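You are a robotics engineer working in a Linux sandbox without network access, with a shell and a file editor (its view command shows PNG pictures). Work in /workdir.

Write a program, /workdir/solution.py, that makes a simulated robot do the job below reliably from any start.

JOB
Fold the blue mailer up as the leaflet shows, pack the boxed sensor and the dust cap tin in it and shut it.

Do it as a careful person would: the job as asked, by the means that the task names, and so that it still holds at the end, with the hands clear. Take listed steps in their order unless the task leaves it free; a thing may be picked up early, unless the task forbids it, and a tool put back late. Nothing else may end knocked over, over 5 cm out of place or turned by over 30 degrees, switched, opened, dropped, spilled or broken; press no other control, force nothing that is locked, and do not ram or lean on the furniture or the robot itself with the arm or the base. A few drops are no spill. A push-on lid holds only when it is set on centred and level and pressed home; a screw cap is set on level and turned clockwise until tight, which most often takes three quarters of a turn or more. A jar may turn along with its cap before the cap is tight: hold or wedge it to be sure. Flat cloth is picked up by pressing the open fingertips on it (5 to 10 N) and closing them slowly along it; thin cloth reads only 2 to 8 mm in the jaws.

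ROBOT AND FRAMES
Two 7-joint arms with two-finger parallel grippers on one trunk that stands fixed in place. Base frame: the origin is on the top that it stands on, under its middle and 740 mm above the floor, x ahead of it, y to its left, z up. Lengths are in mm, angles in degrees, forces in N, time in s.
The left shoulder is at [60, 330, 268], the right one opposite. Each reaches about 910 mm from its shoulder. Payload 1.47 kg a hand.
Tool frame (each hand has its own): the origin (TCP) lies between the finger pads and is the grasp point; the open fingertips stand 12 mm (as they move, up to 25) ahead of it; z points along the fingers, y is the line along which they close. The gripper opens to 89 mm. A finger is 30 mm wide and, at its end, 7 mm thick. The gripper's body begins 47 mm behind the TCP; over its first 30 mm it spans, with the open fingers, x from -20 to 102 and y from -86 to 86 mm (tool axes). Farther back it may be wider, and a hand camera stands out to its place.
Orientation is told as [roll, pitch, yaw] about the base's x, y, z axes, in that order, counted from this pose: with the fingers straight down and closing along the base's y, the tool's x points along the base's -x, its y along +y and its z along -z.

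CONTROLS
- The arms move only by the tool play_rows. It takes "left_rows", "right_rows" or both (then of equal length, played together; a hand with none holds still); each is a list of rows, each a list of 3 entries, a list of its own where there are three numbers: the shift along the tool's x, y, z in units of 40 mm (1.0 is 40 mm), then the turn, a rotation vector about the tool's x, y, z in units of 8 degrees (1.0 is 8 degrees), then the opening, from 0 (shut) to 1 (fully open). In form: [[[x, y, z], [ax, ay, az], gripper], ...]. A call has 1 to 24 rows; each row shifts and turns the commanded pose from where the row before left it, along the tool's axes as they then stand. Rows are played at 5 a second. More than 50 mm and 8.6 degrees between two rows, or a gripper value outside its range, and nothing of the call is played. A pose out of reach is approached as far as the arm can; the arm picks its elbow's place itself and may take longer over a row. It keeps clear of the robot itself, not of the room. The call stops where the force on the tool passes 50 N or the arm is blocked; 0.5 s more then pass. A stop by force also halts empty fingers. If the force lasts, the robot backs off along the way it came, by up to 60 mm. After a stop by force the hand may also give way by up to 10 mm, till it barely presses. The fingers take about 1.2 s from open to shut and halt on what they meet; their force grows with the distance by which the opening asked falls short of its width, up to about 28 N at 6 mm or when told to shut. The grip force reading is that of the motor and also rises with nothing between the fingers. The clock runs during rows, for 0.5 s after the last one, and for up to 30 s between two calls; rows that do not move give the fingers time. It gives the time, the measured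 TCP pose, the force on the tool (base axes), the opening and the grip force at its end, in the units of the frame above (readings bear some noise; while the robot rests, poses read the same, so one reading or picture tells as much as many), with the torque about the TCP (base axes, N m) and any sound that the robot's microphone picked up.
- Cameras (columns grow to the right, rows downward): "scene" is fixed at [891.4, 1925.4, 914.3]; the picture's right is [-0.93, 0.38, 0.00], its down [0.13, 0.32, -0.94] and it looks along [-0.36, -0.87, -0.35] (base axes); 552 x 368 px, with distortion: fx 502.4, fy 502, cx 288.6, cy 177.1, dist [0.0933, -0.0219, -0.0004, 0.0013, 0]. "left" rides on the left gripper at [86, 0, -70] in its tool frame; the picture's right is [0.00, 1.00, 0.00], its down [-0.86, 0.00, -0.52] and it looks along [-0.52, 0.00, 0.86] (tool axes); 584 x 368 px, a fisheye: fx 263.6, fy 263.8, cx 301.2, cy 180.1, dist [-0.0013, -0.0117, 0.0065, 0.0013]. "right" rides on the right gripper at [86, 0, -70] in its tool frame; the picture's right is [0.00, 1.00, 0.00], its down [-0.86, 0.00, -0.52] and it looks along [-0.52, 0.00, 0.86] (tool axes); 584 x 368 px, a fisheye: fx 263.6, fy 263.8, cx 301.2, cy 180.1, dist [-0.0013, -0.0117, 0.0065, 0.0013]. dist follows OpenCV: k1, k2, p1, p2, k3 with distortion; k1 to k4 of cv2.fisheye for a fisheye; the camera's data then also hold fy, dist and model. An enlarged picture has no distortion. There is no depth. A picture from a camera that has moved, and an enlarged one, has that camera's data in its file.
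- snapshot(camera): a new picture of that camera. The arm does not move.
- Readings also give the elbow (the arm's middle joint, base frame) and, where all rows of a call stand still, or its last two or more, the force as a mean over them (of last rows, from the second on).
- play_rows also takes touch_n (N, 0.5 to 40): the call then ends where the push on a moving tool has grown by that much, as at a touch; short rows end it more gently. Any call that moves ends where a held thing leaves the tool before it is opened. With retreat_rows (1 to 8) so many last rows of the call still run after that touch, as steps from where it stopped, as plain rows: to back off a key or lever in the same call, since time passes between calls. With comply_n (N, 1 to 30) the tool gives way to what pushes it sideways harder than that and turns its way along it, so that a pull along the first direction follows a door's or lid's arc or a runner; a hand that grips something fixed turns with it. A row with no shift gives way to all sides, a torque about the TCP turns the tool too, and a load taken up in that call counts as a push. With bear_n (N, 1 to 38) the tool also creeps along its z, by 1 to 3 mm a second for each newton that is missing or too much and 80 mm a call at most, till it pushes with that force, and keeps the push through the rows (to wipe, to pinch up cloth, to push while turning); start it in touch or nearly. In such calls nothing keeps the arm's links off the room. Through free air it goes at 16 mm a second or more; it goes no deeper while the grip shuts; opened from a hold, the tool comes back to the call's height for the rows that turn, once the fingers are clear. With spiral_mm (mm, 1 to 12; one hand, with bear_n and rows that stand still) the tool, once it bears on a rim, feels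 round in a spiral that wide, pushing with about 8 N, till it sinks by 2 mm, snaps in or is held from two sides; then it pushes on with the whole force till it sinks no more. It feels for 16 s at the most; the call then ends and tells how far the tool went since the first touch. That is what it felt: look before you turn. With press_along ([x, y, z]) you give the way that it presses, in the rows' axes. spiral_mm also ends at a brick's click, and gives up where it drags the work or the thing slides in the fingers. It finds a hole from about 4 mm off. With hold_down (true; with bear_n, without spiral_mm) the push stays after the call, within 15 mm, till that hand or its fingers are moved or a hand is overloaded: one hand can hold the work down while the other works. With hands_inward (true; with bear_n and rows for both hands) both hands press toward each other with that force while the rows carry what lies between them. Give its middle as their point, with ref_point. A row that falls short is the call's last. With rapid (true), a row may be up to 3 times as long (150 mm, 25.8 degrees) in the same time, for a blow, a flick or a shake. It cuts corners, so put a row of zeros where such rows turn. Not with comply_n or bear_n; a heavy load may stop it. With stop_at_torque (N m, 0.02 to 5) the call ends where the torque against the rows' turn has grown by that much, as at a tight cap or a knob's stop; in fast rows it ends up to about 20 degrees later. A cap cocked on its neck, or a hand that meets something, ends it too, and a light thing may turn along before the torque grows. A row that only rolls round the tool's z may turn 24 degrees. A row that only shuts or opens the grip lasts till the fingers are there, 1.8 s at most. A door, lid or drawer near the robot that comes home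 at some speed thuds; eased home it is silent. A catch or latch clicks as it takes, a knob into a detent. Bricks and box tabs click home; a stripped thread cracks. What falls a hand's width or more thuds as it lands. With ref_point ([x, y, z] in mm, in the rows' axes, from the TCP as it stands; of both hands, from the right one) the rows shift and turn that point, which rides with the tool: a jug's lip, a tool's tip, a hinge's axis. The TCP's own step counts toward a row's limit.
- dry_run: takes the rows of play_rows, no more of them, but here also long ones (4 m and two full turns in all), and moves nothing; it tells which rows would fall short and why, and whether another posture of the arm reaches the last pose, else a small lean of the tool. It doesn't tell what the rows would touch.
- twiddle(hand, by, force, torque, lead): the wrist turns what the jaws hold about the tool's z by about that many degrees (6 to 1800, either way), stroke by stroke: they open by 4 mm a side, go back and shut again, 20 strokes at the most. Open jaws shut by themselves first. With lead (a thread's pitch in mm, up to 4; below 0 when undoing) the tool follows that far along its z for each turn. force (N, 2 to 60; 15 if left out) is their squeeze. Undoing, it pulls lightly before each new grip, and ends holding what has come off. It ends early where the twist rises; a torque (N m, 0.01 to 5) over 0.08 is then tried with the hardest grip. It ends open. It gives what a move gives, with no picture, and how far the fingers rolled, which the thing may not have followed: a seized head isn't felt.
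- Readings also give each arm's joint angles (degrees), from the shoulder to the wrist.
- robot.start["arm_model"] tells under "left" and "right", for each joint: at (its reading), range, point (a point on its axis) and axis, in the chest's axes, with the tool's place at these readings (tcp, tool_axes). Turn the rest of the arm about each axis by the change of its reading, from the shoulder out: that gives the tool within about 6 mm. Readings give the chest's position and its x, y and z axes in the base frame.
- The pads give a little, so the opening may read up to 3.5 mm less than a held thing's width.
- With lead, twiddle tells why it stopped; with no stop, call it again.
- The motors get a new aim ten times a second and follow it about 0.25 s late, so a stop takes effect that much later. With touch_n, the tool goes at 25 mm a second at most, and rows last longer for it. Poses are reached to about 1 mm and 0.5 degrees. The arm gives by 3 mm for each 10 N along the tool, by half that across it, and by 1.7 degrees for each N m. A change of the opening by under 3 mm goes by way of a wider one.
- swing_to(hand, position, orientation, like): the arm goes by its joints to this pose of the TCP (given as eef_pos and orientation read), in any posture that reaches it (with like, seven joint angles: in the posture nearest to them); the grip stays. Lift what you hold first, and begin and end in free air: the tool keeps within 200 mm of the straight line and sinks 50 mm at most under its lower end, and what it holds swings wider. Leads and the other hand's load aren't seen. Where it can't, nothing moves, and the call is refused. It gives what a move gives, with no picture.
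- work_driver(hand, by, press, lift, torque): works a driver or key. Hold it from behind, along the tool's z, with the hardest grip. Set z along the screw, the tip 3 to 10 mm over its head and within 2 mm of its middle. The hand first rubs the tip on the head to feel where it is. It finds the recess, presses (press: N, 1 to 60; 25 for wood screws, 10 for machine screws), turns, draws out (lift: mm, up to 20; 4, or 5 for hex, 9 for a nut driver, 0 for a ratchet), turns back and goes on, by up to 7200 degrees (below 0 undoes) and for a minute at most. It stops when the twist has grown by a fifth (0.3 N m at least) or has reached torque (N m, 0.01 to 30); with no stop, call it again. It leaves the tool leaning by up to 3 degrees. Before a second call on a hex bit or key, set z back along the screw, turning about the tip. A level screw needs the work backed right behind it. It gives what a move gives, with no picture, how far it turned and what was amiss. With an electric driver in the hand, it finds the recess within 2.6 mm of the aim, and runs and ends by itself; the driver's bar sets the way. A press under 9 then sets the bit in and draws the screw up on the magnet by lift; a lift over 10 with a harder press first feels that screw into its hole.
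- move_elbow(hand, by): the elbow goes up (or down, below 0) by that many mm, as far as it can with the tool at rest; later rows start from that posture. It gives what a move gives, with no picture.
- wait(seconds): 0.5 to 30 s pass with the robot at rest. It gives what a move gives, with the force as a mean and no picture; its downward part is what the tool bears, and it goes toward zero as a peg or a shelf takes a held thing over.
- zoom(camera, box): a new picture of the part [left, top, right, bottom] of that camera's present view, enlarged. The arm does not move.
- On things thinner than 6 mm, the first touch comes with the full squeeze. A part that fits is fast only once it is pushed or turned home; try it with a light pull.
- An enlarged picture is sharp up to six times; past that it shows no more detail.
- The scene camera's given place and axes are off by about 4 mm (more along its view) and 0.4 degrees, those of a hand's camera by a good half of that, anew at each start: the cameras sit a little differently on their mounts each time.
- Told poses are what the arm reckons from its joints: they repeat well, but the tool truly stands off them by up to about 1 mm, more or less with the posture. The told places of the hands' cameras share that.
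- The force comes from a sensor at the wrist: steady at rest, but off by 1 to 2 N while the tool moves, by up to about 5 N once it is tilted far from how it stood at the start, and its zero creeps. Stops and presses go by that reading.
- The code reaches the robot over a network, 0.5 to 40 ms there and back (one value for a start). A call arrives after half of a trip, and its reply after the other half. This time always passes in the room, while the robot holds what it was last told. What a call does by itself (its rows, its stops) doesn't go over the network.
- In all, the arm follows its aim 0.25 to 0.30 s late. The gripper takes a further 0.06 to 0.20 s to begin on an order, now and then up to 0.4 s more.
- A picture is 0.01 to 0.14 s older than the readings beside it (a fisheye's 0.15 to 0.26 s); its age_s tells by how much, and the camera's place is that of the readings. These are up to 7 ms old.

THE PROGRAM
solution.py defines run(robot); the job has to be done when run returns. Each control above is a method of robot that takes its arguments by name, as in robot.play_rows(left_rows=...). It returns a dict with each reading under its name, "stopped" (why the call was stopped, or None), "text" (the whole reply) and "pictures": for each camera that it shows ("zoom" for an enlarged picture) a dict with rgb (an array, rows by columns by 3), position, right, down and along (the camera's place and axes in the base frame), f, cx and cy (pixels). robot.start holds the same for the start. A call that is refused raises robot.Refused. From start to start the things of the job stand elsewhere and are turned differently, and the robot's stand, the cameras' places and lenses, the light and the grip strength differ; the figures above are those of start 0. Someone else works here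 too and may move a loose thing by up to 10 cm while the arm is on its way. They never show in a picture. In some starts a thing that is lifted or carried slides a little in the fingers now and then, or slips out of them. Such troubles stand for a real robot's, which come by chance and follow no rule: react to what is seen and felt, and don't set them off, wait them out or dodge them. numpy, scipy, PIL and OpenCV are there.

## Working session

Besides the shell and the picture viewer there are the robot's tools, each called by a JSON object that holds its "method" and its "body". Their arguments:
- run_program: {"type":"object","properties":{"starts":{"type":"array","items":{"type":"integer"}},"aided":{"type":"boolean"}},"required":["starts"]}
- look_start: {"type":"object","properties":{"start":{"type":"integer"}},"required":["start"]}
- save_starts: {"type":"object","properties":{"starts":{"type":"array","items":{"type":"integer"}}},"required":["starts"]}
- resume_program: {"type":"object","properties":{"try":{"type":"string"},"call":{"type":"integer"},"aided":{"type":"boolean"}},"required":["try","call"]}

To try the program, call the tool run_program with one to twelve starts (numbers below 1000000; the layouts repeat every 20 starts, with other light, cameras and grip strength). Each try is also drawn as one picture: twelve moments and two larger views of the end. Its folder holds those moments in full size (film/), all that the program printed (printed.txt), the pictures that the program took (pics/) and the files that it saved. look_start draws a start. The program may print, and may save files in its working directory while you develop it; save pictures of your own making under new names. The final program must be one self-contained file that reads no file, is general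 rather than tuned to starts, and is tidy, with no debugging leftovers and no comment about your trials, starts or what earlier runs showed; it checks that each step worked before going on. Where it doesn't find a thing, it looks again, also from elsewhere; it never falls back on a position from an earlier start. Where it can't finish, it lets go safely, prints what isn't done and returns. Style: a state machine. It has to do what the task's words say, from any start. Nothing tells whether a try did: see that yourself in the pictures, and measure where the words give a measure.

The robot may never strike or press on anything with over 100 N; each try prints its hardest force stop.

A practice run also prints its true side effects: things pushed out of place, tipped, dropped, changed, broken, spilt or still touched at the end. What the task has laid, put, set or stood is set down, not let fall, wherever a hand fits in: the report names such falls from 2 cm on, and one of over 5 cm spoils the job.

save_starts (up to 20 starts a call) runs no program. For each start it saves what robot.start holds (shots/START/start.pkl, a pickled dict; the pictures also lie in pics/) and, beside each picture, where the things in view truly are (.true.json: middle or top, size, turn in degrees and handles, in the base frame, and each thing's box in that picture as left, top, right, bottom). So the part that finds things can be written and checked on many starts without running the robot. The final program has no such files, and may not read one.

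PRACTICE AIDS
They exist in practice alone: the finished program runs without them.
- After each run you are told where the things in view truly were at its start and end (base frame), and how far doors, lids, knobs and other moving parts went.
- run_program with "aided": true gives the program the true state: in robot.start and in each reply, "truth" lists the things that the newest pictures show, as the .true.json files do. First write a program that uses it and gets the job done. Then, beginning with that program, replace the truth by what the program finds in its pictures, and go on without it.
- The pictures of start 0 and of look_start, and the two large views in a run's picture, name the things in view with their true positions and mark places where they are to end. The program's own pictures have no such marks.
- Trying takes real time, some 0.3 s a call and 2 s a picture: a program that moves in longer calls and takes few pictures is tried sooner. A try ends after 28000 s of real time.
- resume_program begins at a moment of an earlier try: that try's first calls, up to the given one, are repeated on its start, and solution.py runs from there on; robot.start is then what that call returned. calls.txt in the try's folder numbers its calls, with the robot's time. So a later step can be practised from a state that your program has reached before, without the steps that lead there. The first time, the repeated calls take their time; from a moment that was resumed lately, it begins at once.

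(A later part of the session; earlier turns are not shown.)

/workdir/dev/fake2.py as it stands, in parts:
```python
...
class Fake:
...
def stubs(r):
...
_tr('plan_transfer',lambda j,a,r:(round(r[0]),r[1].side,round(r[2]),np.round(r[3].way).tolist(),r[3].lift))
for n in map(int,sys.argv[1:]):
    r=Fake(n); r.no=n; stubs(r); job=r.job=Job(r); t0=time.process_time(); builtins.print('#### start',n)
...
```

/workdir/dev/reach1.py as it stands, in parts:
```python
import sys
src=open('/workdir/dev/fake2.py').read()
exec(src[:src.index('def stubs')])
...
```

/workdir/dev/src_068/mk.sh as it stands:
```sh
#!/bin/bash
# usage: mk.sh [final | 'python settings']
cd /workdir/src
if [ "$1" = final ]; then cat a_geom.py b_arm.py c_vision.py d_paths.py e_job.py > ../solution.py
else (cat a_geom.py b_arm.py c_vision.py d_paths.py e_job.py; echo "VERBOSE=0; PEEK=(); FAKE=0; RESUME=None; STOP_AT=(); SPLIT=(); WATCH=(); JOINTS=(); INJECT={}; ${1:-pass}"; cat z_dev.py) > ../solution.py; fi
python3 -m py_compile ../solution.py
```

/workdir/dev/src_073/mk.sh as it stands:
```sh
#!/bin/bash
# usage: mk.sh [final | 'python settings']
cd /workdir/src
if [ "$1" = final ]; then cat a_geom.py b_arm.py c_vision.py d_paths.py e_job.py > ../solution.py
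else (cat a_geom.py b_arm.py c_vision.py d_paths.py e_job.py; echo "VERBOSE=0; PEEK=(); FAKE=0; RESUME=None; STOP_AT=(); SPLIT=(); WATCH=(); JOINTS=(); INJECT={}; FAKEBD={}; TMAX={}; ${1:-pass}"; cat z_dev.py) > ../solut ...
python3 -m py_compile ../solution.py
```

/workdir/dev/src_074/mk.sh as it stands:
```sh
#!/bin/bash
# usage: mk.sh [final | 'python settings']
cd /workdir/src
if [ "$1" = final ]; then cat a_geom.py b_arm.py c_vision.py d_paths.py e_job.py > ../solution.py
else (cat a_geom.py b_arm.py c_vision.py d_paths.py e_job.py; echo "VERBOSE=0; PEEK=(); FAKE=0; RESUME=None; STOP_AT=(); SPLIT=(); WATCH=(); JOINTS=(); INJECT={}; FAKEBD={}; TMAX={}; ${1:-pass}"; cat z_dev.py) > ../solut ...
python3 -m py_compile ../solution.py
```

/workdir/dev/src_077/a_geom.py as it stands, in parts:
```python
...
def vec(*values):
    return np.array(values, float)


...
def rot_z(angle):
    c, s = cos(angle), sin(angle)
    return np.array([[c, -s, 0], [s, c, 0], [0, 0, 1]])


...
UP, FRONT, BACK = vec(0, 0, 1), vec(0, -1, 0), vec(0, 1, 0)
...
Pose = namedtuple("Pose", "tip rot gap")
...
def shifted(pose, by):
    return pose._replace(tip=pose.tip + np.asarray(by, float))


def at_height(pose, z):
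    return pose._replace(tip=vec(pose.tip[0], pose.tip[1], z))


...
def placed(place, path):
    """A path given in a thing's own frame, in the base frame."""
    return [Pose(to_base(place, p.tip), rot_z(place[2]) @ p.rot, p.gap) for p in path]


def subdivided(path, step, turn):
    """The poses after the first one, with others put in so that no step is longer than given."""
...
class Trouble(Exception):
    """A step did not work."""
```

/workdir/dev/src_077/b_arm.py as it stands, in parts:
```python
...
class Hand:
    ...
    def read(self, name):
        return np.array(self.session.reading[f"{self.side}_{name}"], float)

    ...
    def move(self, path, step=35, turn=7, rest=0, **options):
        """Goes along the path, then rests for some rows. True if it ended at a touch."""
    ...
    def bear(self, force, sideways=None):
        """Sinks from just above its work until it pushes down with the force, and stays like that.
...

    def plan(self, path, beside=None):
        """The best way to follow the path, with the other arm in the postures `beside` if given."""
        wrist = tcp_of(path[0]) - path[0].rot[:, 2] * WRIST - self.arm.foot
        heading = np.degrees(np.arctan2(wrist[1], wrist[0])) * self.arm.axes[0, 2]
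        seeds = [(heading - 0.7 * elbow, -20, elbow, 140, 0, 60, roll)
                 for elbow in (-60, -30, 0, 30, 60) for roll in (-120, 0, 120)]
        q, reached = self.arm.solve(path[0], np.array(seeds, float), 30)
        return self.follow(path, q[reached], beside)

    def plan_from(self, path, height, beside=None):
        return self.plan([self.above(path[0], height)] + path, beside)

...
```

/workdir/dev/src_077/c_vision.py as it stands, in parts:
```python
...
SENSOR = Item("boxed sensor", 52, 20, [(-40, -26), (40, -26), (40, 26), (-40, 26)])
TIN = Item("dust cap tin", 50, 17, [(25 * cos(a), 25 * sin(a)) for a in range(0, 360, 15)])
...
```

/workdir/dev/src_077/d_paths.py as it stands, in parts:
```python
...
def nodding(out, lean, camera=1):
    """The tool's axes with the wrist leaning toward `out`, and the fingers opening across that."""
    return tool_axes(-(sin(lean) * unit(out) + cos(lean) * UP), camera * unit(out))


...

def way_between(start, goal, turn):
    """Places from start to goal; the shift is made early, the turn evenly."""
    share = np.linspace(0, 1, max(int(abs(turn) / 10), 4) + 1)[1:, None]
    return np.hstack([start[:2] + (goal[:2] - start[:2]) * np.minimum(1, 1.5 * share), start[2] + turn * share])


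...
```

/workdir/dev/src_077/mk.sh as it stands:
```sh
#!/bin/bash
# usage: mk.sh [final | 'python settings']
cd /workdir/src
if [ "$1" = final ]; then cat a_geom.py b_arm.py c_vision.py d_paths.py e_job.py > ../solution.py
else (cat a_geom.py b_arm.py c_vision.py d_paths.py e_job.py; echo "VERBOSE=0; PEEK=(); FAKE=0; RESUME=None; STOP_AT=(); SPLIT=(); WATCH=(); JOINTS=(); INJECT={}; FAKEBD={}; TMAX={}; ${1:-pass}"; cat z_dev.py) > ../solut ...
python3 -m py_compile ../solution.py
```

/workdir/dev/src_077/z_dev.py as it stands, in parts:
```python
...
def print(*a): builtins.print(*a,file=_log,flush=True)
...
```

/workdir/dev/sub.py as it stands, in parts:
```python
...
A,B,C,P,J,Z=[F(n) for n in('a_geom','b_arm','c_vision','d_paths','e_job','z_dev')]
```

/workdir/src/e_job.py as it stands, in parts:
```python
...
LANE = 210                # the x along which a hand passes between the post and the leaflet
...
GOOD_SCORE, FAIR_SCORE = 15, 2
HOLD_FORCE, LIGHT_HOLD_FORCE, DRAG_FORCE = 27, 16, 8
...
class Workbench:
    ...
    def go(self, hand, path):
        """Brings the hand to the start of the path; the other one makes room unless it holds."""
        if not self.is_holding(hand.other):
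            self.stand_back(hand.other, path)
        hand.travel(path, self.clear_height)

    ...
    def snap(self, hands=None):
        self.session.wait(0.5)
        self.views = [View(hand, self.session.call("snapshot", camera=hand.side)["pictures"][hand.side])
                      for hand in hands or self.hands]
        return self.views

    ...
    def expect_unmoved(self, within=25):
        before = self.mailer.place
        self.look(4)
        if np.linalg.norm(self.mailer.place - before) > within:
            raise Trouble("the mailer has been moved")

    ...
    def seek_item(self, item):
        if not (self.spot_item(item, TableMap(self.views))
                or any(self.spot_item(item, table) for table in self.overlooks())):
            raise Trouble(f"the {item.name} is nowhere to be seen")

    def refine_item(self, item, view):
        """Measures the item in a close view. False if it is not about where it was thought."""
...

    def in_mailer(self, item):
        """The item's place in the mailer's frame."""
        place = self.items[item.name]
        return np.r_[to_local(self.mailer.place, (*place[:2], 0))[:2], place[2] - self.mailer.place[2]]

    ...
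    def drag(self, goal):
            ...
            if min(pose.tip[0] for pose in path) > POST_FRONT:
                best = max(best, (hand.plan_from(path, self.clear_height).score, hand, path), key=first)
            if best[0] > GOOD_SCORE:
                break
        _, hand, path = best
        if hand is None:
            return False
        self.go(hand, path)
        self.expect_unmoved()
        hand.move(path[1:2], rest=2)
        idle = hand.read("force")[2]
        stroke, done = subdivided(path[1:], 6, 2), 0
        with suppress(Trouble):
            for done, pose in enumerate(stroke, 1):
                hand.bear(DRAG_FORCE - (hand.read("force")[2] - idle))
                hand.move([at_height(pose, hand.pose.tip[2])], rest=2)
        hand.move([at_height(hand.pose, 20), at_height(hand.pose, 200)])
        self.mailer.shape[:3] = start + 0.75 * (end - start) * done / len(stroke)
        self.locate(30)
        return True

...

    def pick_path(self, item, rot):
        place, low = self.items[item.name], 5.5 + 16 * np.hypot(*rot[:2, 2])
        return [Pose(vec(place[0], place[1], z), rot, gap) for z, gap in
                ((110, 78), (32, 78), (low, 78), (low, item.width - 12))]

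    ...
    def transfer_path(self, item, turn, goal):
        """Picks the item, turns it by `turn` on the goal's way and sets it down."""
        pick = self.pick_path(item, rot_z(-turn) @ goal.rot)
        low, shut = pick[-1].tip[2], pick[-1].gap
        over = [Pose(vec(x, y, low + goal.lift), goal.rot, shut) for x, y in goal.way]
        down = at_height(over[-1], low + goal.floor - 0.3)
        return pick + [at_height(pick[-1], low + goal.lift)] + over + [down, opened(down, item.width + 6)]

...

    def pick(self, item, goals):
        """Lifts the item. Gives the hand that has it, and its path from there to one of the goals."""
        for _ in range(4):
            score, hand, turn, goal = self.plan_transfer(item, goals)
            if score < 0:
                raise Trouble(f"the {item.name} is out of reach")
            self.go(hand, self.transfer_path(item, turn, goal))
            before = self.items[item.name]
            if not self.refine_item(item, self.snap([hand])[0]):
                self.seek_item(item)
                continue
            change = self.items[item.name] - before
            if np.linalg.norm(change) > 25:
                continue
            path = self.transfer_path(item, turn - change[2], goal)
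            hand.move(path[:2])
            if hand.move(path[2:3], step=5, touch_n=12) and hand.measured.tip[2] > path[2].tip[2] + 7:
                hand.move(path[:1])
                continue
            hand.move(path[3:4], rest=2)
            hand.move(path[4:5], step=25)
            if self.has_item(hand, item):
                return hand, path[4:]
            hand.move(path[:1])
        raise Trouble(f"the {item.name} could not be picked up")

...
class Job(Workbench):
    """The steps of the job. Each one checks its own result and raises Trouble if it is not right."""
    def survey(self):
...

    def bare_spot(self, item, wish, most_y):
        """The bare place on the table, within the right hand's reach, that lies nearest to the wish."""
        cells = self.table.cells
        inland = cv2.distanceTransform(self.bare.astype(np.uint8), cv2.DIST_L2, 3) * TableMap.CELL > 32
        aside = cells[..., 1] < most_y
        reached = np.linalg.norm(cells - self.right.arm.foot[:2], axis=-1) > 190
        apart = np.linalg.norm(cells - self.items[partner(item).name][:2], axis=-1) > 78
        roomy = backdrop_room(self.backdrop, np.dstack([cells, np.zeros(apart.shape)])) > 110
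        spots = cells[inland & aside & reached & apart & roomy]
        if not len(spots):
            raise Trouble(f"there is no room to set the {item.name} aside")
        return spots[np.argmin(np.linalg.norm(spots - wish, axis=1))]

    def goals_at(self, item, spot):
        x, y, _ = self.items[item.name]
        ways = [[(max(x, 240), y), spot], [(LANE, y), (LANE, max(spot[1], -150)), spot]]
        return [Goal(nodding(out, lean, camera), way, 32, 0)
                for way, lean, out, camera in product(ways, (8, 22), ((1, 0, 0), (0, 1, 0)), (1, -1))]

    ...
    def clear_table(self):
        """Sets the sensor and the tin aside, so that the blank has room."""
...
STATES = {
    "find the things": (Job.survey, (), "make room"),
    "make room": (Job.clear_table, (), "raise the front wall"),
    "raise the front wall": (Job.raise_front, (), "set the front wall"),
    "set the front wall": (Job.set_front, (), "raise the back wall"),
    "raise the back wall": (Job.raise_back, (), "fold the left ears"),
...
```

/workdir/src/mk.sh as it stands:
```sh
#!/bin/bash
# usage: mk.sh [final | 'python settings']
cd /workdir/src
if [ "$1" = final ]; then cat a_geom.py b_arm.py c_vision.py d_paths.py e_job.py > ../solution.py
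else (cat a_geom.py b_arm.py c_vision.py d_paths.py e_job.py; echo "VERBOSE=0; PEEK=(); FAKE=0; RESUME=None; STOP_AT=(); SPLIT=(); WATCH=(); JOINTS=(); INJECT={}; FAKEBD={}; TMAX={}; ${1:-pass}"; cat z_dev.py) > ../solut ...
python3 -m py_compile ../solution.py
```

```bash
cd /workdir; cat > /tmp/ed1.py <<'E'
exec(open('/workdir/dev/sub.py').read())
J('''        self.expect_unmoved()
        hand.move(path[1:2], rest=2)
        idle = hand.read("force")[2]
        stroke, done = subdivided(path[1:], 6, 2), 0
        with suppress(Trouble):
            for done, pose in enumerate(stroke, 1):
                hand.bear(DRAG_FORCE - (hand.read("force")[2] - idle))
                hand.move([at_height(pose, hand.pose.tip[2])], rest=2)
        hand.move([at_height(hand.pose, 20), at_height(hand.pose, 200)])
        self.mailer.shape[:3] = start + 0.75 * (end - start) * done / len(stroke)
''','''        self.expect_unmoved()
        share = hand.stroke(path[1:], DRAG_FORCE)
        hand.move([at_height(hand.pose, 200)])
        self.mailer.shape[:3] = start + 0.75 * (end - start) * share
''')
B('''    def plan(self, path, beside=None):
''','''    def stroke(self, path, force):
        """Bears down from the path's start, follows it and lifts off. Gives the share that it got along."""
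        self.move(path[:1], rest=2)
        idle = self.read("force")[2]
        poses, done = subdivided(path, 6, 2), 0
        with suppress(Trouble):
            for done, pose in enumerate(poses, 1):
                self.bear(force - (self.read("force")[2] - idle))
                self.move([at_height(pose, self.pose.tip[2])], rest=2)
        self.move([shifted(self.pose, UP * 20)])
        return done / len(poses)

    def plan(self, path, beside=None):
''')
J('''            if score < 0:
                raise Trouble(f"the {item.name} is out of reach")
            self.go(hand, self.transfer_path(item, turn, goal))
            before = self.items[item.name]
            if not self.refine_item(item, self.snap([hand])[0]):
                self.seek_item(item)
                continue
            change = self.items[item.name] - before
            if np.linalg.norm(change) > 25:
                continue
            path = self.transfer_path(item, turn - change[2], goal)
''','''            if score < 0:
                self.draw_out(item)
                continue
            self.go(hand, self.transfer_path(item, turn, goal))
            before = self.items[item.name]
            if not self.measure_item(hand, item) or np.linalg.norm(self.items[item.name] - before) > 25:
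                continue
            path = self.transfer_path(item, turn - (self.items[item.name] - before)[2], goal)
''')
J('''    def pick(self, item, goals):
''','''    def draw_out(self, item):
        """Slides an item that no grasp reaches toward the open table, with the fingertips on its top."""
        start = np.r_[self.items[item.name][:2], 0]
        way = np.r_[self.bare_spot(item, (max(start[0], LANE), start[1]), np.inf), 0] - start
        way *= 90 / max(90, np.linalg.norm(way))
        best = (FAIR_SCORE, None, None)
        for lean, hand, azimuth in product((22, 35, 45), self.hands[::-1], range(0, 360, 30)):
            path = placed(start, draw_path(item.height, way, azimuth, lean))
            best = max(best, (hand.plan_from(path, self.clear_height).score, hand, path), key=first)
            if best[0] > GOOD_SCORE:
                break
        _, hand, path = best
        if hand is None or np.linalg.norm(way) < 15:
            raise Trouble(f"the {item.name} is out of reach")
        self.go(hand, path)
        if self.measure_item(hand, item) and np.linalg.norm(self.items[item.name][:2] - start[:2]) < 10:
            share = hand.stroke(path[1:-1], DRAG_FORCE)
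            hand.move([at_height(hand.pose, 110)])
            self.items[item.name] = self.items[item.name] + 0.85 * share * way
            self.measure_item(hand, item)

    def pick(self, item, goals):
''')
J('''    def in_mailer(self, item):
''','''    def measure_item(self, hand, item):
        """Measures the item under the hand. False if it was not there and has been found elsewhere."""
        if self.refine_item(item, self.snap([hand])[0]):
            return True
        self.seek_item(item)
        return False

    def in_mailer(self, item):
''')
J('''        if not self.refine_item(item, self.snap([hand])[0]):
            self.seek_item(item)
        if np.linalg.norm(self.items[item.name][:2] - spot) > 15:
''','''        self.measure_item(hand, item)
        if np.linalg.norm(self.items[item.name][:2] - spot) > 15:
''')
P('''def way_between(start, goal, turn):
''','''def draw_path(height, way, azimuth, lean):
    """The fingertips' lower corners come down on the middle of a thing's top and go along the way."""
    rot = nodding(rot_z(azimuth)[:, 0], lean)
    over = Pose(UP * (height + 4) - rot[:, 0] * 15, rot, 16)
    return [at_height(over, 110), over, shifted(over, way), at_height(shifted(over, way), 110)]


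def way_between(start, goal, turn):
''')
E
python3 /tmp/ed1.py
python3 - <<'E'
import re
s=open('/workdir/src/e_job.py').read()
a=s.index('    def bare_spot('); b=s.index('    def goals_at(')
blk=s[a:b]; s=s[:a]+s[b:]
s=s.replace('    def pick_path(self, item, rot):\n', blk+'    def pick_path(self, item, rot):\n')
s=s.replace('''        """Lifts the item. Gives the hand that has it, and its path from there to one of the goals."""
        for _ in range(4):''','''        """Lifts the item. Gives the hand that has it, and its path from there to one of the goals."""
        for _ in range(5):''')
open('/workdir/src/e_job.py','w').write(s)
E
cat src/z_dev.py | head -140
```

```text
# ======== dev hooks
import builtins,pickle,time,traceback,os,copy
np.set_printoptions(precision=1,suppress=True,linewidth=250)
_log=open('log.txt','w'); _T0=time.time(); D={'calls':0,'truth':{},'fresh':[],'looks':0,'job':None}
LAYOUTS=[(199,81,126),(243,254,331),(223,203,41),(244,224,113),(285,76,58),(261,89,79),(211,130,90),(326,239,129),(257,184,118),(229,176,104),(44,-161,193),(221,192,100),(272,335,100),(205,85,107),(147,163,59),(201,207,108),(284,242,88),(172,144,102),(216,234,89),(97,-155,256)]
def print(*a): builtins.print(*a,file=_log,flush=True)
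TN={'floor':'FLOOR','front':'front wall','back':'back wall','lid':'lid','tuck':'tuck flap'}
for _s,_n in(('-','left'),('+','right')):
    TN.update({'front ear'+_s:_n+' front ear','back ear'+_s:_n+' back ear','outer'+_s:_n+' outer wall','top'+_s:_n+' wall top','inner'+_s:_n+' inner wall','wing'+_s:_n+' lid wing'})
def _short(c): return 'FL' if c=='floor' else ''.join(w[0] for w in c.split())+(c[-1] if c[-1] in'+-' else '')
_call=Session.call
def call(s,control,**kw):
    try: r=_call(s,control,**kw); D['calls']+=1
    except s.robot.Refused as e:
        print('    refused',control,str(e)[:100],kw.get('hand'),np.round(kw.get('position',[0])),np.round(kw.get('like',[0]))); raise
    if 'truth' in r and control=='snapshot':
        tr=r['truth']; tr=tr.get('things',tr) if isinstance(tr,dict) else tr
        for t in tr: n=t['name'].replace('blue mailer ',''); D['truth'][n]=t; D['fresh'].append(n)
    where=lambda:'/'.join(f.name for f in traceback.extract_stack()[:-2] if f.name not in('call','play','move','run','work','<module>','step','f','_run_code','_run_module_as_main'))[-60:]
    if r.get('stopped') and not('touch_n' in kw): print('    STOP',r['t'],r['stopped'][:70],where())
    if 'out of reach' in r.get('text',''): print('    REACH',r['t'],where(),[l[:200] for l in r['text'].split('\n') if 'reach' in l],[np.round(r[h+'_joint angles']) for h in('left','right') if h+'_rows' in kw],[np.round(r[h+'_eef_pos']) for h in('left','right') if h+'_rows' in kw])
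    m=re.search(r'heard:(.*)',r.get('text',''))
    if m: print('    heard',r['t'],m.group(1)[:60])
    if WATCH and control=='play_rows' and any(w in where() for w in WATCH):
        Rz=rot_z(D['job'].mailer.place[2]); print(f"    t{r['t']} n{len(kw.get('left_rows') or kw.get('right_rows'))}",*[f"{h[0]} F{(np.array(r[h+'_force'])@Rz).round()} p{to_local(D['job'].mailer.place,r[h+'_eef_pos'])} g{r[h+'_finger_gap']} q{np.round(r[h+'_joint angles']) if h in JOINTS else ''}" for h in('left','right')])
    if VERBOSE==2 and control!='snapshot': print(f"    {control} t{r['t']} L{np.round(r['left_force'])} z{r['left_eef_pos'][2]} R{np.round(r['right_force'])} z{r['right_eef_pos'][2]}",where()[-28:],[l[:150] for l in r['text'].split('\n') if 'bear' in l or 'push' in l or 'press' in l])
    elif control=='play_rows':
        h='left' if 'left_rows' in kw else 'right'; F=np.array(r[h+'_force'])
        if VERBOSE or (np.linalg.norm(F)>32 and 'bear_n' not in kw): print(f"    {h[0]} t{r['t']} F{F.round()} gap{r[h+'_finger_gap']}",where())
    return r
Session.call=call
_snap=Workbench.snap
def snap(s,hands=None): D['fresh']=[]; return _snap(s,hands)
Workbench.snap=snap
def tplace(n): t=D['truth'][n]; return vec(*t['centre'][:2],t['yaw'])
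_fit=fit_mailer
def fit_mailer(views,shape,spread,hands=()):
    f=_fit(views,shape,spread,hands); D['looks']+=1; j=D['job']; T=D['truth']; fr=D['fresh']
    e=''
    if 'blue mailer' in fr or 'inside' in fr:
        if 'blue mailer' in fr:
            p=tplace('blue mailer'); e=f"err{np.r_[to_local(p,(*f.shape[:2],0))[:2],wrap(f.shape[2]-p[2])]}"+(f" tilt{T['blue mailer']['tilt']}" if T['blue mailer'].get('tilt') else '')
    seen=D.setdefault('seen',{}); cur={c:(a,T[TN[c]]['now'] if TN[c] in fr else seen.get(c,(0,0))[1]) for c,a in zip(CREASES,f.shape[3:])}
    ch={c:v for c,v in cur.items() if abs(v[0]-seen.get(c,(0,0))[0])>4 or abs(v[1]-seen.get(c,(0,0))[1])>2}; seen.update(ch)
    ang=' '.join(f"{_short(c)}{a:.0f}/{t:.0f}" if TN[c] in fr else f"{_short(c)}{a:.0f}" for c,(a,t) in ch.items())
    print(f"  L{D['looks']} t{j.session.reading['t']:.0f} {f.shape[:3].round()} {e} ag{f.agreement:.2f} o{f.overlap:.0f} d{f.doubt[:2].max():.1f} {ang}")
    pickle.dump(([(v.hand.side,v.picture,v.tool,v.hand.mount_error) for v in views],shape,spread,f.shape,{n:T[n] for n in fr}),open(f"look{D['looks']}.pkl",'wb'))
    return f
_fi=fit_item
def fit_item(view,item,guess,foot=0.0):
    p,sh=_fi(view,item,guess,foot); t=D['truth'].get(item.name) if item.name in D['fresh'] else None
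    print(f"  item {item.name} {p.round()} share{sh:.2f}",f"err{(p-tplace(item.name))[:2]} z{t['centre'][2]} tilt{t['tilt']}" if t else '',f"in box {to_local(D['job'].mailer.place,(*p[:2],0))[:2]}" if foot else ''); return p,sh
def peek(tag):
    j=D['job']; D['fresh']=[]; j.session.call('snapshot',camera='scene'); T=D['truth']; fr=D['fresh']
    b=f"{tplace('blue mailer').round()}" if 'blue mailer' in fr else ''
    last=D.setdefault('last',{}); now={c:T[TN[c]]['now'] for c in CREASES if TN[c] in fr}; ch={c:a for c,a in now.items() if abs(a-last.get(c,0))>0.05 and c[:3] in('out','top','inn') and c[-1]=='-'}; last.update(ch)
    if 'blue mailer' in fr and T['blue mailer'].get('tilt'): b+=f" tilt{T['blue mailer']['tilt']}"
    if b==last.get('b'): b=''
    else: last['b']=b
    print(f"   <{tag}> t{j.session.reading['t']:.0f} {b}",' '.join(f"{_short(c)}{a:.1f}" for c,a in ch.items()))
def _peeked(fn):
    def f(h,*a,**k):
        c=traceback.extract_stack()[-2]
        how=INJECT.get(D.get('layout'))
        if how and not D.get('inj') and fn.__name__=='move' and how[0] in c.line:
            D['inj']=1; fn(h,list(a[0])[:how[1]],*a[1:],**k); print('    INJECTED',how); raise Trouble('injected')
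        if c.name in PEEK and fn.__name__=='move' and any(w in c.line for w in SPLIT):
            path=list(a[0]); k.pop('touch_n',0) if 'NOTOUCH' in SPLIT else 0
            for i,p in enumerate(path):
                kk=dict(k)
                if i<len(path)-1: kk.pop('rest',0)
                r=fn(h,[p],*a[1:],**kk); peek(f"{c.line[10:24]}#{i} F{(h.read('force')@rot_z(D['job'].mailer.place[2])).round()} O{(h.other.read('force')@rot_z(D['job'].mailer.place[2])).round()} g{h.measured.gap:.0f}")
                if r: break
            return r
        r=fn(h,*a,**k)
        if c.name in PEEK: peek(f"{c.line[5:34]} F{(h.read('force')@rot_z(D['job'].mailer.place[2])).round()} O{(h.other.read('force')@rot_z(D['job'].mailer.place[2])).round()} g{h.measured.gap:.0f} z{h.measured.tip[2]:.0f}")
        return r
    return f
Hand.move=_peeked(Hand.move); Hand.press_down=_peeked(Hand.press_down); Hand.bear=_peeked(Hand.bear)
def _tr(cls,name,fmt):
    fn=getattr(cls,name)
    def f(j,*a,**k):
        res=fn(j,*a,**k); print('   ',name,fmt(j,a,res)); return res
    setattr(cls,name,f)
_tr(Workbench,'seek_station',lambda j,a,r:(a[0].name,r.place.round().tolist(),r.holder,tuple(r.grip)))
_tr(Workbench,'carry',lambda j,a,r:(j.hold.hand.side,tuple(j.hold.grip),r))
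_sh=Workbench.shove
def shove(j,places,edge,inward):
    if j.session.reading['t']>750: raise SystemExit
    r=_sh(j,places,edge,inward)
    if r: print('    shove',edge[:2],len(places),'meant',places[-1]-places[0],'got',j.mailer.place-places[0])
    return r
Workbench.shove=shove
_tr(Workbench,'look_ahead',lambda j,a,r:j.backdrop)
_travel=Hand.travel
def travel(h,path,height):
    if VERBOSE: 
        p=h.plan([opened(at_height(path[0],max(height,path[0].tip[2])),h.gap)]+list(path),h.other.posture); print('    travel',h.side,h.pose.tip,h.posture[0].round(),'->',path[0].tip,round(p.score),None if p.postures is None else p.postures[0].round())
    _travel(h,path,height)
    if VERBOSE: print('    arrived',h.posture[0].round())
Hand.travel=travel
def _wrap_state(name,fn):
    def step(job,*a):
        print(f"== {name} call{D['calls']} t{job.session.reading['t']} real{time.time()-_T0:.0f}")
        if not FAKE:
            s=job.session; keep=s.robot; s.robot=None; v=job.views; job.views=[]; rd=s.reading; s.reading={k:x for k,x in rd.items() if k not in('pictures','truth')}
            save_state(job,name); s.robot=keep; job.views=v; s.reading=rd
        if name in STOP_AT: raise SystemExit
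        if name=='make room': D.setdefault('layout',int(np.argmin(np.linalg.norm(np.array(LAYOUTS)-job.mailer.place,axis=1))))
        if name=='fold the left ears' and D.get('layout') in FAKEBD:
            job.left.backdrop=job.right.backdrop={10:Backdrop(vec(459,-83,-11),675),19:Backdrop(vec(567,-88,12),725)}[FAKEBD[D['layout']]]
        if job.session.reading['t']>TMAX.get(name,1750): raise SystemExit
        return fn(job,*a)
    return step
class _P(pickle.Pickler):
    def persistent_id(s,o): return o.__name__ if isinstance(o,type) and globals().get(o.__name__) is o and o.__module__==__name__ else None
class _U(pickle.Unpickler):
    def persistent_load(s,n): return globals()[n]
def save_state(job,name):
    with open(f"state{D['calls']}.pkl",'wb') as f: _P(f).dump((job,name))
for _n,(_f,_a,_x) in list(STATES.items()): STATES[_n]=(_wrap_state(_n,_f),_a,_x)
def run(robot):
    if 'arm_model' in robot.start and not RESUME: job,state=Job(robot),'find the things'
    else:
        opts=[(_U(open(f'/workdir/runs/{r}/state{n}.pkl','rb')).load(),n) for r,n in RESUME]
        (job,state),D['calls']=min(opts,key=lambda o:abs(o[0][0].session.reading['t']-robot.start['t'])); job.session.robot=robot; job.__dict__.setdefault('front_rest',89); job.retry=0; job.mailer.shape=job.mailer.shape if len(job.mailer.slack)==len(CREASES) else np.insert(job.mailer.shape,3,0); job.mailer.slack=job.mailer.slack if len(job.mailer.slack)==len(CREASES) else np.insert(job.mailer.slack,0,0); [h.__dict__.setdefault('backdrop',None) for h in job.hands]; job.__dict__.setdefault('stations',{}); job.__dict__.setdefault('clicks_before',{}); [h.arm.__dict__.setdefault('shoulder',h.arm.foot+UP*268) for h in job.hands]
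    D['job']=job
    try: work(job,state)
    except SystemExit: pass
    except Exception: print(traceback.format_exc())
    print('end t',job.session.reading['t'],'real',round(time.time()-_T0))
```

```bash
cd /workdir; cat > /tmp/hook.py <<'E'
STOP_AT=('raise the front wall',); PEEK=()
def _ct(job):
    if D.get('layout')!=4 and not D.get('drawn'):
        D['drawn']=1
        job.bare_spot=lambda item,wish,m: job.items[item.name][:2]+vec(40,-60)
        for it in sorted((SENSOR,TIN),key=lambda i:job.items[i.name][1]):
            b=job.items[it.name].copy(); job.draw_out(it); print('   drew',it.name,b,job.items[it.name]-b)
        del job.bare_spot
    Job.clear_table(job)
STATES['make room']=(_ct,(),'raise the front wall')
E
src/mk.sh "$(cat /tmp/hook.py)"; cat > dev/reach2.py <<'E'
src=open('/workdir/dev/fake2.py').read()
exec(src[:src.index('for n in map(int,sys.argv')])
for place,item in [((34,-225,9),SENSOR),((10,-130,80),SENSOR),((190,-380,30),TIN),((160,-340,100),SENSOR),((20,-220,0),TIN)]:
    r=Fake(4); r.no=4; stubs(r); job=r.job=Job(r); job.survey(); job.items[item.name]=vec(*place)
    if item is SENSOR: job.items[TIN.name]=vec(291,-372,0) if place[1]>-300 else vec(250,-150,0)
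    else: job.items[SENSOR.name]=vec(295,-280,0)
    t=time.process_time()
    try: job.clear_table(); print(place,'ok',job.items,r.t,time.process_time()-t)
    except Trouble as e: print(place,'FAIL',e,job.items)
E
python3 dev/reach2.py 2>&1 | tail -20
```

```text
(34, -225, 9) FAIL the boxed sensor could not be picked up {'boxed sensor': array([  59.5, -224.3,    9. ]), 'dust cap tin': array([ 291., -372.,    0.])}
(10, -130, 80) ok {'boxed sensor': array([ 296., -280.,  360.]), 'dust cap tin': array([ 291., -372.,    0.])} 59.69939049476462 2.818763981
(190, -380, 30) ok {'boxed sensor': array([ 295., -280.,    0.]), 'dust cap tin': array([ 288., -364.,   45.])} 53.50920466474203 1.2774251860000003
(160, -340, 100) FAIL the boxed sensor could not be picked up {'boxed sensor': array([ 184.1, -344.4,  100. ]), 'dust cap tin': array([ 250., -150.,    0.])}
(20, -220, 0) ok {'boxed sensor': array([ 295., -280.,    0.]), 'dust cap tin': array([ 288., -364.,  -90.])} 58.24879523792487 8.492635465
```

{"method": "run_program", "body": {"starts": [104,3,9], "aided": true}}

```text
start 104: the program ran to its end; ended at 93 s after 58 calls; force stops 0; side effects: none; picture: runs/078_start104/film.png
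truly, at the start (base frame, mm): blue mailer middle [285.0, 76.0, 2.0], turned 58.0 degrees; boxed sensor middle [101.0, -189.0, 10.0], turned 11.0 degrees; blue mailer inside top [281.0, 78.0, 3.0], turned 58.0 degrees; dust cap tin middle [199.0, -334.0, 9.0], turned -92.0 degrees; blue mailer front wall middle [356.0, 32.0, 2.0], turned to 0.0 degrees (shut 90.0, open 0.0); blue mailer right front ear middle [412.0, 125.0, 2.0], turned to -0.0 degrees (shut 90.0, open 0.0); blue mailer right outer wall middle [347.0, 177.0, 2.0], turned to -0.0 degrees (shut 90.0, open 0.0); blue mailer left front ear middle [298.0, -60.0, 2.0], turned to -0.0 degrees (shut 90.0, open 0.0); blue mailer right wall top middle [365.0, 206.0, 2.0], turned to 0.0 degrees (shut 90.0, open 0.0); blue mailer right inner wall middle [382.0, 234.0, 2.0], turned to 0.0 degrees (shut 90.0, open 0.0); blue mailer left outer wall middle [222.0, -26.0, 2.0], turned to -0.0 degrees (shut 90.0, open 0.0); blue mailer back wall middle [213.0, 120.0, 2.0], turned to -0.0 degrees (shut 90.0, open 0.0); blue mailer right back ear middle [271.0, 211.0, 2.0], turned to 0.0 degrees (shut 90.0, open 0.0); blue mailer left wall top middle [204.0, -54.0, 2.0], turned to 0.0 degrees (shut 90.0, open 0.0); blue mailer left back ear middle [157.0, 27.0, 2.0], turned to 0.0 degrees (shut 90.0, open 0.0); blue mailer left inner wall middle [187.0, -83.0, 2.0], turned to 0.0 degrees (shut 90.0, open 0.0)
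truly, at the end (base frame, mm): blue mailer middle [285.0, 76.0, 2.0], turned 58.0 degrees; boxed sensor middle [296.0, -277.0, 10.0], turned 90.0 degrees; blue mailer inside top [281.0, 78.0, 3.0], turned 58.0 degrees; dust cap tin middle [291.0, -371.0, 9.0], turned -92.0 degrees; blue mailer left front ear middle [298.0, -60.0, 2.0], turned to -0.0 degrees (shut 90.0, open 0.0); blue mailer left inner wall middle [187.0, -83.0, 2.0], turned to 0.0 degrees (shut 90.0, open 0.0); blue mailer left wall top middle [204.0, -54.0, 2.0], turned to 0.0 degrees (shut 90.0, open 0.0); blue mailer left outer wall middle [222.0, -26.0, 2.0], turned to -0.0 degrees (shut 90.0, open 0.0); blue mailer front wall middle [356.0, 32.0, 2.0], turned to 0.0 degrees (shut 90.0, open 0.0); blue mailer left back ear middle [157.0, 27.0, 2.0], turned to 0.0 degrees (shut 90.0, open 0.0); blue mailer back wall middle [213.0, 120.0, 2.0], turned to -0.0 degrees (shut 90.0, open 0.0); blue mailer left lid wing middle [90.0, 79.0, 2.0], turned to 0.0 degrees (shut 90.0, open 0.0); blue mailer right lid wing middle [195.0, 248.0, 2.0], turned to 0.0 degrees (shut 90.0, open 0.0); blue mailer right front ear middle [412.0, 125.0, 2.0], turned to -0.0 degrees (shut 90.0, open 0.0); blue mailer right inner wall middle [382.0, 234.0, 2.0], turned to 0.0 degrees (shut 90.0, open 0.0); blue mailer right back ear middle [271.0, 211.0, 2.0], turned to 0.0 degrees (shut 90.0, open 0.0)
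truly, parts that move: blue mailer front wall turns from 90 (shut) to 0 (open) degrees: 0 at the start, 0 to 0 on the way, 0 at the end; blue mailer right front ear turns from 90 (shut) to 0 (open) degrees: -0 at the start, -0 to -0 on the way, -0 at the end; blue mailer right outer wall turns from 90 (shut) to 0 (open) degrees: -0 at the start, -0 to -0 on the way, -0 at the end; blue mailer left front ear turns from 90 (shut) to 0 (open) degrees: -0 at the start, -0 to -0 on the way, -0 at the end; blue mailer right wall top turns from 90 (shut) to 0 (open) degrees: 0 at the start, 0 to 0 on the way, 0 at the end; blue mailer right inner wall turns from 90 (shut) to 0 (open) degrees: 0 at the start, 0 to 0 on the way, 0 at the end; blue mailer left outer wall turns from 90 (shut) to 0 (open) degrees: -0 at the start, -0 to -0 on the way, -0 at the end; blue mailer back wall turns from 90 (shut) to 0 (open) degrees: -0 at the start, -0 to -0 on the way, -0 at the end

start 3: the program ran to its end; ended at 148 s after 107 calls; force stops 0; side effects: none; picture: runs/078_start3/film.png
truly, at the start (base frame, mm): blue mailer middle [244.0, 224.0, 2.0], turned 113.0 degrees; boxed sensor middle [118.0, -109.0, 10.0], turned 110.0 degrees; blue mailer inside top [240.0, 222.0, 3.0], turned 113.0 degrees; dust cap tin middle [254.0, -135.0, 9.0], turned 155.0 degrees; blue mailer right front ear middle [278.0, 356.0, 2.0], turned to -0.0 degrees (shut 90.0, open 0.0); blue mailer front wall middle [321.0, 256.0, 2.0], turned to 0.0 degrees (shut 90.0, open 0.0); blue mailer left inner wall middle [316.0, 52.0, 2.0], turned to 0.0 degrees (shut 90.0, open 0.0); blue mailer left wall top middle [303.0, 83.0, 2.0], turned to 0.0 degrees (shut 90.0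, open 0.0); blue mailer left front ear middle [362.0, 156.0, 2.0], turned to -0.0 degrees (shut 90.0, open 0.0); blue mailer left outer wall middle [290.0, 114.0, 2.0], turned to -0.0 degrees (shut 90.0, open 0.0); blue mailer right outer wall middle [198.0, 334.0, 2.0], turned to -0.0 degrees (shut 90.0, open 0.0); blue mailer right wall top middle [185.0, 365.0, 2.0], turned to 0.0 degrees (shut 90.0, open 0.0); blue mailer right inner wall middle [172.0, 396.0, 2.0], turned to 0.0 degrees (shut 90.0, open 0.0); blue mailer left back ear middle [210.0, 92.0, 2.0], turned to 0.0 degrees (shut 90.0, open 0.0)
truly, at the end (base frame, mm): blue mailer middle [244.0, 224.0, 2.0], turned 113.0 degrees; boxed sensor middle [299.0, -281.0, 10.0], turned 0.0 degrees; blue mailer inside top [240.0, 222.0, 3.0], turned 113.0 degrees; dust cap tin middle [291.0, -371.0, 9.0], turned 157.0 degrees; blue mailer left inner wall middle [316.0, 52.0, 2.0], turned to 0.0 degrees (shut 90.0, open 0.0); blue mailer right front ear middle [278.0, 356.0, 2.0], turned to -0.0 degrees (shut 90.0, open 0.0); blue mailer right inner wall middle [172.0, 396.0, 2.0], turned to 0.0 degrees (shut 90.0, open 0.0); blue mailer right wall top middle [185.0, 365.0, 2.0], turned to 0.0 degrees (shut 90.0, open 0.0); blue mailer left wall top middle [303.0, 83.0, 2.0], turned to 0.0 degrees (shut 90.0, open 0.0); blue mailer right outer wall middle [198.0, 334.0, 2.0], turned to -0.0 degrees (shut 90.0, open 0.0); blue mailer left back ear middle [210.0, 92.0, 2.0], turned to 0.0 degrees (shut 90.0, open 0.0); blue mailer left lid wing middle [129.0, 68.0, 2.0], turned to 0.0 degrees (shut 90.0, open 0.0); blue mailer left outer wall middle [290.0, 114.0, 2.0], turned to -0.0 degrees (shut 90.0,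 open 0.0); blue mailer front wall middle [321.0, 256.0, 2.0], turned to 0.0 degrees (shut 90.0, open 0.0); blue mailer right back ear middle [126.0, 292.0, 2.0], turned to 0.0 degrees (shut 90.0, open 0.0)
truly, parts that move: blue mailer right front ear turns from 90 (shut) to 0 (open) degrees: -0 at the start, -0 to -0 on the way, -0 at the end; blue mailer front wall turns from 90 (shut) to 0 (open) degrees: 0 at the start, 0 to 0 on the way, 0 at the end; blue mailer left inner wall turns from 90 (shut) to 0 (open) degrees: 0 at the start, 0 to 0 on the way, 0 at the end; blue mailer left wall top turns from 90 (shut) to 0 (open) degrees: 0 at the start, 0 to 0 on the way, 0 at the end; blue mailer left front ear turns from 90 (shut) to 0 (open) degrees: -0 at the start, -0 to -0 on the way, -0 at the end; blue mailer left outer wall turns from 90 (shut) to 0 (open) degrees: -0 at the start, -0 to -0 on the way, -0 at the end; blue mailer right outer wall turns from 90 (shut) to 0 (open) degrees: -0 at the start, -0 to -0 on the way, -0 at the end; blue mailer right wall top turns from 90 (shut) to 0 (open) degrees: 0 at the start, 0 to 0 on the way, 0 at the end

start 9: the program ran to its end; ended at 194 s after 151 calls; force stops 0; side effects: none; picture: runs/078_start9/film.png
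truly, at the start (base frame, mm): blue mailer middle [229.0, 176.0, 2.0], turned 104.0 degrees; boxed sensor middle [134.0, -203.0, 10.0], turned 99.0 degrees; blue mailer inside top [225.0, 175.0, 3.0], turned 104.0 degrees; dust cap tin middle [237.0, -219.0, 9.0], turned 64.0 degrees; blue mailer front wall middle [310.0, 196.0, 2.0], turned to 0.0 degrees (shut 90.0, open 0.0); blue mailer left front ear middle [335.0, 90.0, 2.0], turned to -0.0 degrees (shut 90.0, open 0.0); blue mailer right front ear middle [284.0, 301.0, 2.0], turned to -0.0 degrees (shut 90.0, open 0.0); blue mailer left outer wall middle [257.0, 60.0, 2.0], turned to -0.0 degrees (shut 90.0, open 0.0); blue mailer left inner wall middle [272.0, -5.0, 2.0], turned to 0.0 degrees (shut 90.0, open 0.0); blue mailer left wall top middle [265.0, 27.0, 2.0], turned to 0.0 degrees (shut 90.0, open 0.0); blue mailer right outer wall middle [201.0, 292.0, 2.0], turned to -0.0 degrees (shut 90.0, open 0.0); blue mailer back wall middle [147.0, 156.0, 2.0], turned to -0.0 degrees (shut 90.0, open 0.0); blue mailer right wall top middle [193.0, 325.0, 2.0], turned to 0.0 degrees (shut 90.0, open 0.0); blue mailer left back ear middle [174.0, 51.0, 2.0], turned to 0.0 degrees (shut 90.0, open 0.0); blue mailer right back ear middle [123.0, 262.0, 2.0], turned to 0.0 degrees (shut 90.0, open 0.0); blue mailer right inner wall middle [185.0, 357.0, 2.0], turned to 0.0 degrees (shut 90.0, open 0.0)
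truly, at the end (base frame, mm): blue mailer middle [229.0, 176.0, 2.0], turned 104.0 degrees; boxed sensor middle [299.0, -280.0, 10.0], turned 1.0 degrees; blue mailer inside top [225.0, 175.0, 3.0], turned 104.0 degrees; dust cap tin middle [290.0, -372.0, 9.0], turned 63.0 degrees; blue mailer left inner wall middle [272.0, -5.0, 2.0], turned to 0.0 degrees (shut 90.0, open 0.0); blue mailer left wall top middle [265.0, 28.0, 2.0], turned to 0.0 degrees (shut 90.0, open 0.0); blue mailer left outer wall middle [257.0, 60.0, 2.0], turned to -0.0 degrees (shut 90.0, open 0.0); blue mailer left back ear middle [174.0, 51.0, 2.0], turned to 0.0 degrees (shut 90.0, open 0.0); blue mailer right inner wall middle [185.0, 357.0, 2.0], turned to 0.0 degrees (shut 90.0, open 0.0); blue mailer right front ear middle [284.0, 301.0, 2.0], turned to -0.0 degrees (shut 90.0, open 0.0); blue mailer left front ear middle [335.0, 90.0, 2.0], turned to -0.0 degrees (shut 90.0, open 0.0); blue mailer right wall top middle [193.0, 325.0, 2.0], turned to 0.0 degrees (shut 90.0, open 0.0); blue mailer left lid wing middle [90.0, 41.0, 2.0], turned to 0.0 degrees (shut 90.0, open 0.0); blue mailer right outer wall middle [201.0, 292.0, 2.0], turned to -0.0 degrees (shut 90.0, open 0.0); blue mailer right back ear middle [123.0, 262.0, 2.0], turned to 0.0 degrees (shut 90.0, open 0.0)
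truly, parts that move: blue mailer front wall turns from 90 (shut) to 0 (open) degrees: 0 at the start, 0 to 0 on the way, -0 at the end; blue mailer left front ear turns from 90 (shut) to 0 (open) degrees: -0 at the start, -0 to -0 on the way, -0 at the end; blue mailer right front ear turns from 90 (shut) to 0 (open) degrees: -0 at the start, -0 to -0 on the way, -0 at the end; blue mailer left outer wall turns from 90 (shut) to 0 (open) degrees: -0 at the start, -0 to -0 on the way, -0 at the end; blue mailer left inner wall turns from 90 (shut) to 0 (open) degrees: 0 at the start, 0 to 0 on the way, 0 at the end; blue mailer left wall top turns from 90 (shut) to 0 (open) degrees: 0 at the start, 0 to 0 on the way, 0 at the end; blue mailer right outer wall turns from 90 (shut) to 0 (open) degrees: -0 at the start, -0 to -0 on the way, -0 at the end; blue mailer back wall turns from 90 (shut) to 0 (open) degrees: -0 at the start, -0 to -0 on the way, 0 at the end
```

```bash
cd /workdir; for s in 104 3 9; do echo "#### $s"; cut -c1-170 runs/078_start$s/log.txt; done
```

```text
#### 104
== find the things call0 t0.0 real0
    look_ahead None
  L1 t48 [283.  76.  58.] err[-0.9  1.3  0.3] ag0.98 o199665 d0.2 
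== make room call28 t47.9 real73
  item dust cap tin [ 197. -334.    0.] share0.86 err[-2.   0.4] z9.0 tilt0 
  item dust cap tin [ 290. -370.    0.] share0.85 err[-1.5  0.9] z9.0 tilt0 
  item boxed sensor [  99. -189.   11.] share0.82 err[-2.1  0.2] z10.0 tilt0 
  item boxed sensor [ 296. -278.   90.] share0.79 err[ 0.4 -1.1] z10.0 tilt0 
== raise the front wall call58 t93.3 real161
end t 93.3 real 161
#### 3
== find the things call0 t0.0 real0
    look_ahead None
  L1 t54 [244. 223. 113.] err[-0.6 -0.1 -0.2] ag0.99 o192821 d0.2 
== make room call32 t54.0 real81
  item dust cap tin [ 254. -136.    0.] share0.83 err[-0.2 -0.8] z9.0 tilt0 
  item dust cap tin [193. -83.   0.] share0.00 err[-17.6 139.3] z9.0 tilt0 
   drew dust cap tin [ 256. -132.    0.] [-40. -88.   0.]
  item boxed sensor [ 118. -110.  110.] share0.74 err[ 0.2 -1. ] z10.0 tilt0 
  item boxed sensor [ 160. -168.  108.] share0.73 err[ 0.8 -1.1] z10.0 tilt0 
   drew boxed sensor [ 116. -104.  110.] [ 43.8 -64.1  -1.5]
  item dust cap tin [ 211. -223.    0.] share0.84 err[-0.2 -1. ] z9.0 tilt0 
  item dust cap tin [ 291. -373.    0.] share0.83 err[-0.4 -2.1] z9.0 tilt0 
  item boxed sensor [ 160. -169.  108.] share0.75 err[ 1.8 -1.9] z10.0 tilt0 
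  item boxed sensor [ 299. -282.    0.] share0.77 err[-0.4 -1.2] z10.0 tilt0 
== raise the front wall call107 t148.4 real247
end t 148.4 real 247
#### 9
== find the things call0 t0.0 real0
    look_ahead None
  L1 t44 [228. 176. 103.] err[-0.   0.7 -0.5] ag0.99 o195859 d0.2 
== make room call28 t43.7 real70
  item dust cap tin [ 235. -220.    0.] share0.84 err[-2.2 -1.5] z9.0 tilt0 
  item dust cap tin [ 276. -279.    0.] share0.84 err[-2.1 -0.6] z9.0 tilt0 
   drew dust cap tin [ 240. -216.    0.] [ 35.9 -62.6   0. ]
  item boxed sensor [ 133. -204.  100.] share0.73 err[-1. -1.] z10.0 tilt0 
  item boxed sensor [ 173. -262.  100.] share0.75 err[-1.  -0.5] z10.0 tilt0 
   drew boxed sensor [ 136. -204.  100.] [ 37.  -58.5   0. ]
  item dust cap tin [ 277. -278.    0.] share0.83 err[-1.4 -0.2] z9.0 tilt0 
  item dust cap tin [ 288. -372.    0.] share0.84 err[-2.  0.] z9.0 tilt0 
  item boxed sensor [ 173. -263.  100.] share0.74 err[-1.  -0.9] z10.0 tilt0 
  item boxed sensor [ 229. -249.  100.] share0.74 err[-0.8 -0.4] z10.0 tilt0 
  item boxed sensor [ 229. -249.  100.] share0.77 err[-0.8  0.3] z10.0 tilt0 
  item boxed sensor [183.  -7.  -0.] share0.77 err[-1.8 -0.2] z12.0 tilt2 
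  item boxed sensor [184.  -7.  -0.] share0.76 err[-1.  -0.2] z12.0 tilt2 
  item boxed sensor [ 298. -280.    0.] share0.77 err[-1.5  0. ] z10.0 tilt0 
== raise the front wall call151 t194.4 real338
end t 194.4 real 338
```

```bash
cd /workdir; sed -n 30,62p runs/078_start3/calls.txt | tr '\n' ';'; ls runs/078_start3/pics | head -40 | tr '\n' ' '
```

```text
30 53.0 s play_rows;31 54.0 s wait;32 54.0 s snapshot;33 60.4 s play_rows;34 64.2 s play_rows;35 65.2 s wait;36 65.2 s snapshot;37 66.8 s play_rows;38 67.9 s play_rows;39 69.1 s play_rows;40 70.2 s play_rows;41 71.3 s play_rows;42 72.5 s play_rows;43 73.6 s play_rows;44 74.8 s play_rows;45 75.9 s play_rows;46 77.0 s play_rows;47 77.8 s play_rows;48 78.9 s play_rows;49 79.9 s wait;50 79.9 s snapshot;51 80.8 s play_rows;52 82.1 s play_rows;53 83.1 s wait;54 83.1 s snapshot;55 84.7 s play_rows;56 85.9 s play_rows;57 87.0 s play_rows;58 88.1 s play_rows;59 89.3 s play_rows;60 90.4 s play_rows;61 91.5 s play_rows;62 92.7 s play_rows;000_left.json 000_left.png 000_right.json 000_right.png 000_scene.json 000_scene.png 008_left.json 008_left.png 009_right.json 009_right.png 015_left.json 015_left.png 016_right.json 016_right.png 022_right.json 022_right.png 028_right.json 028_right.png 034_left.json 034_left.png 039_left.json 039_left.png 044_right.json 044_right.png 061_right.json 061_right.png 066_right.json 066_right.png 093_right.json 093_right.png 098_right.json 098_right.png 111_right.json 111_right.png 116_right.json 116_right.png 128_right.json 128_right.png 
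```

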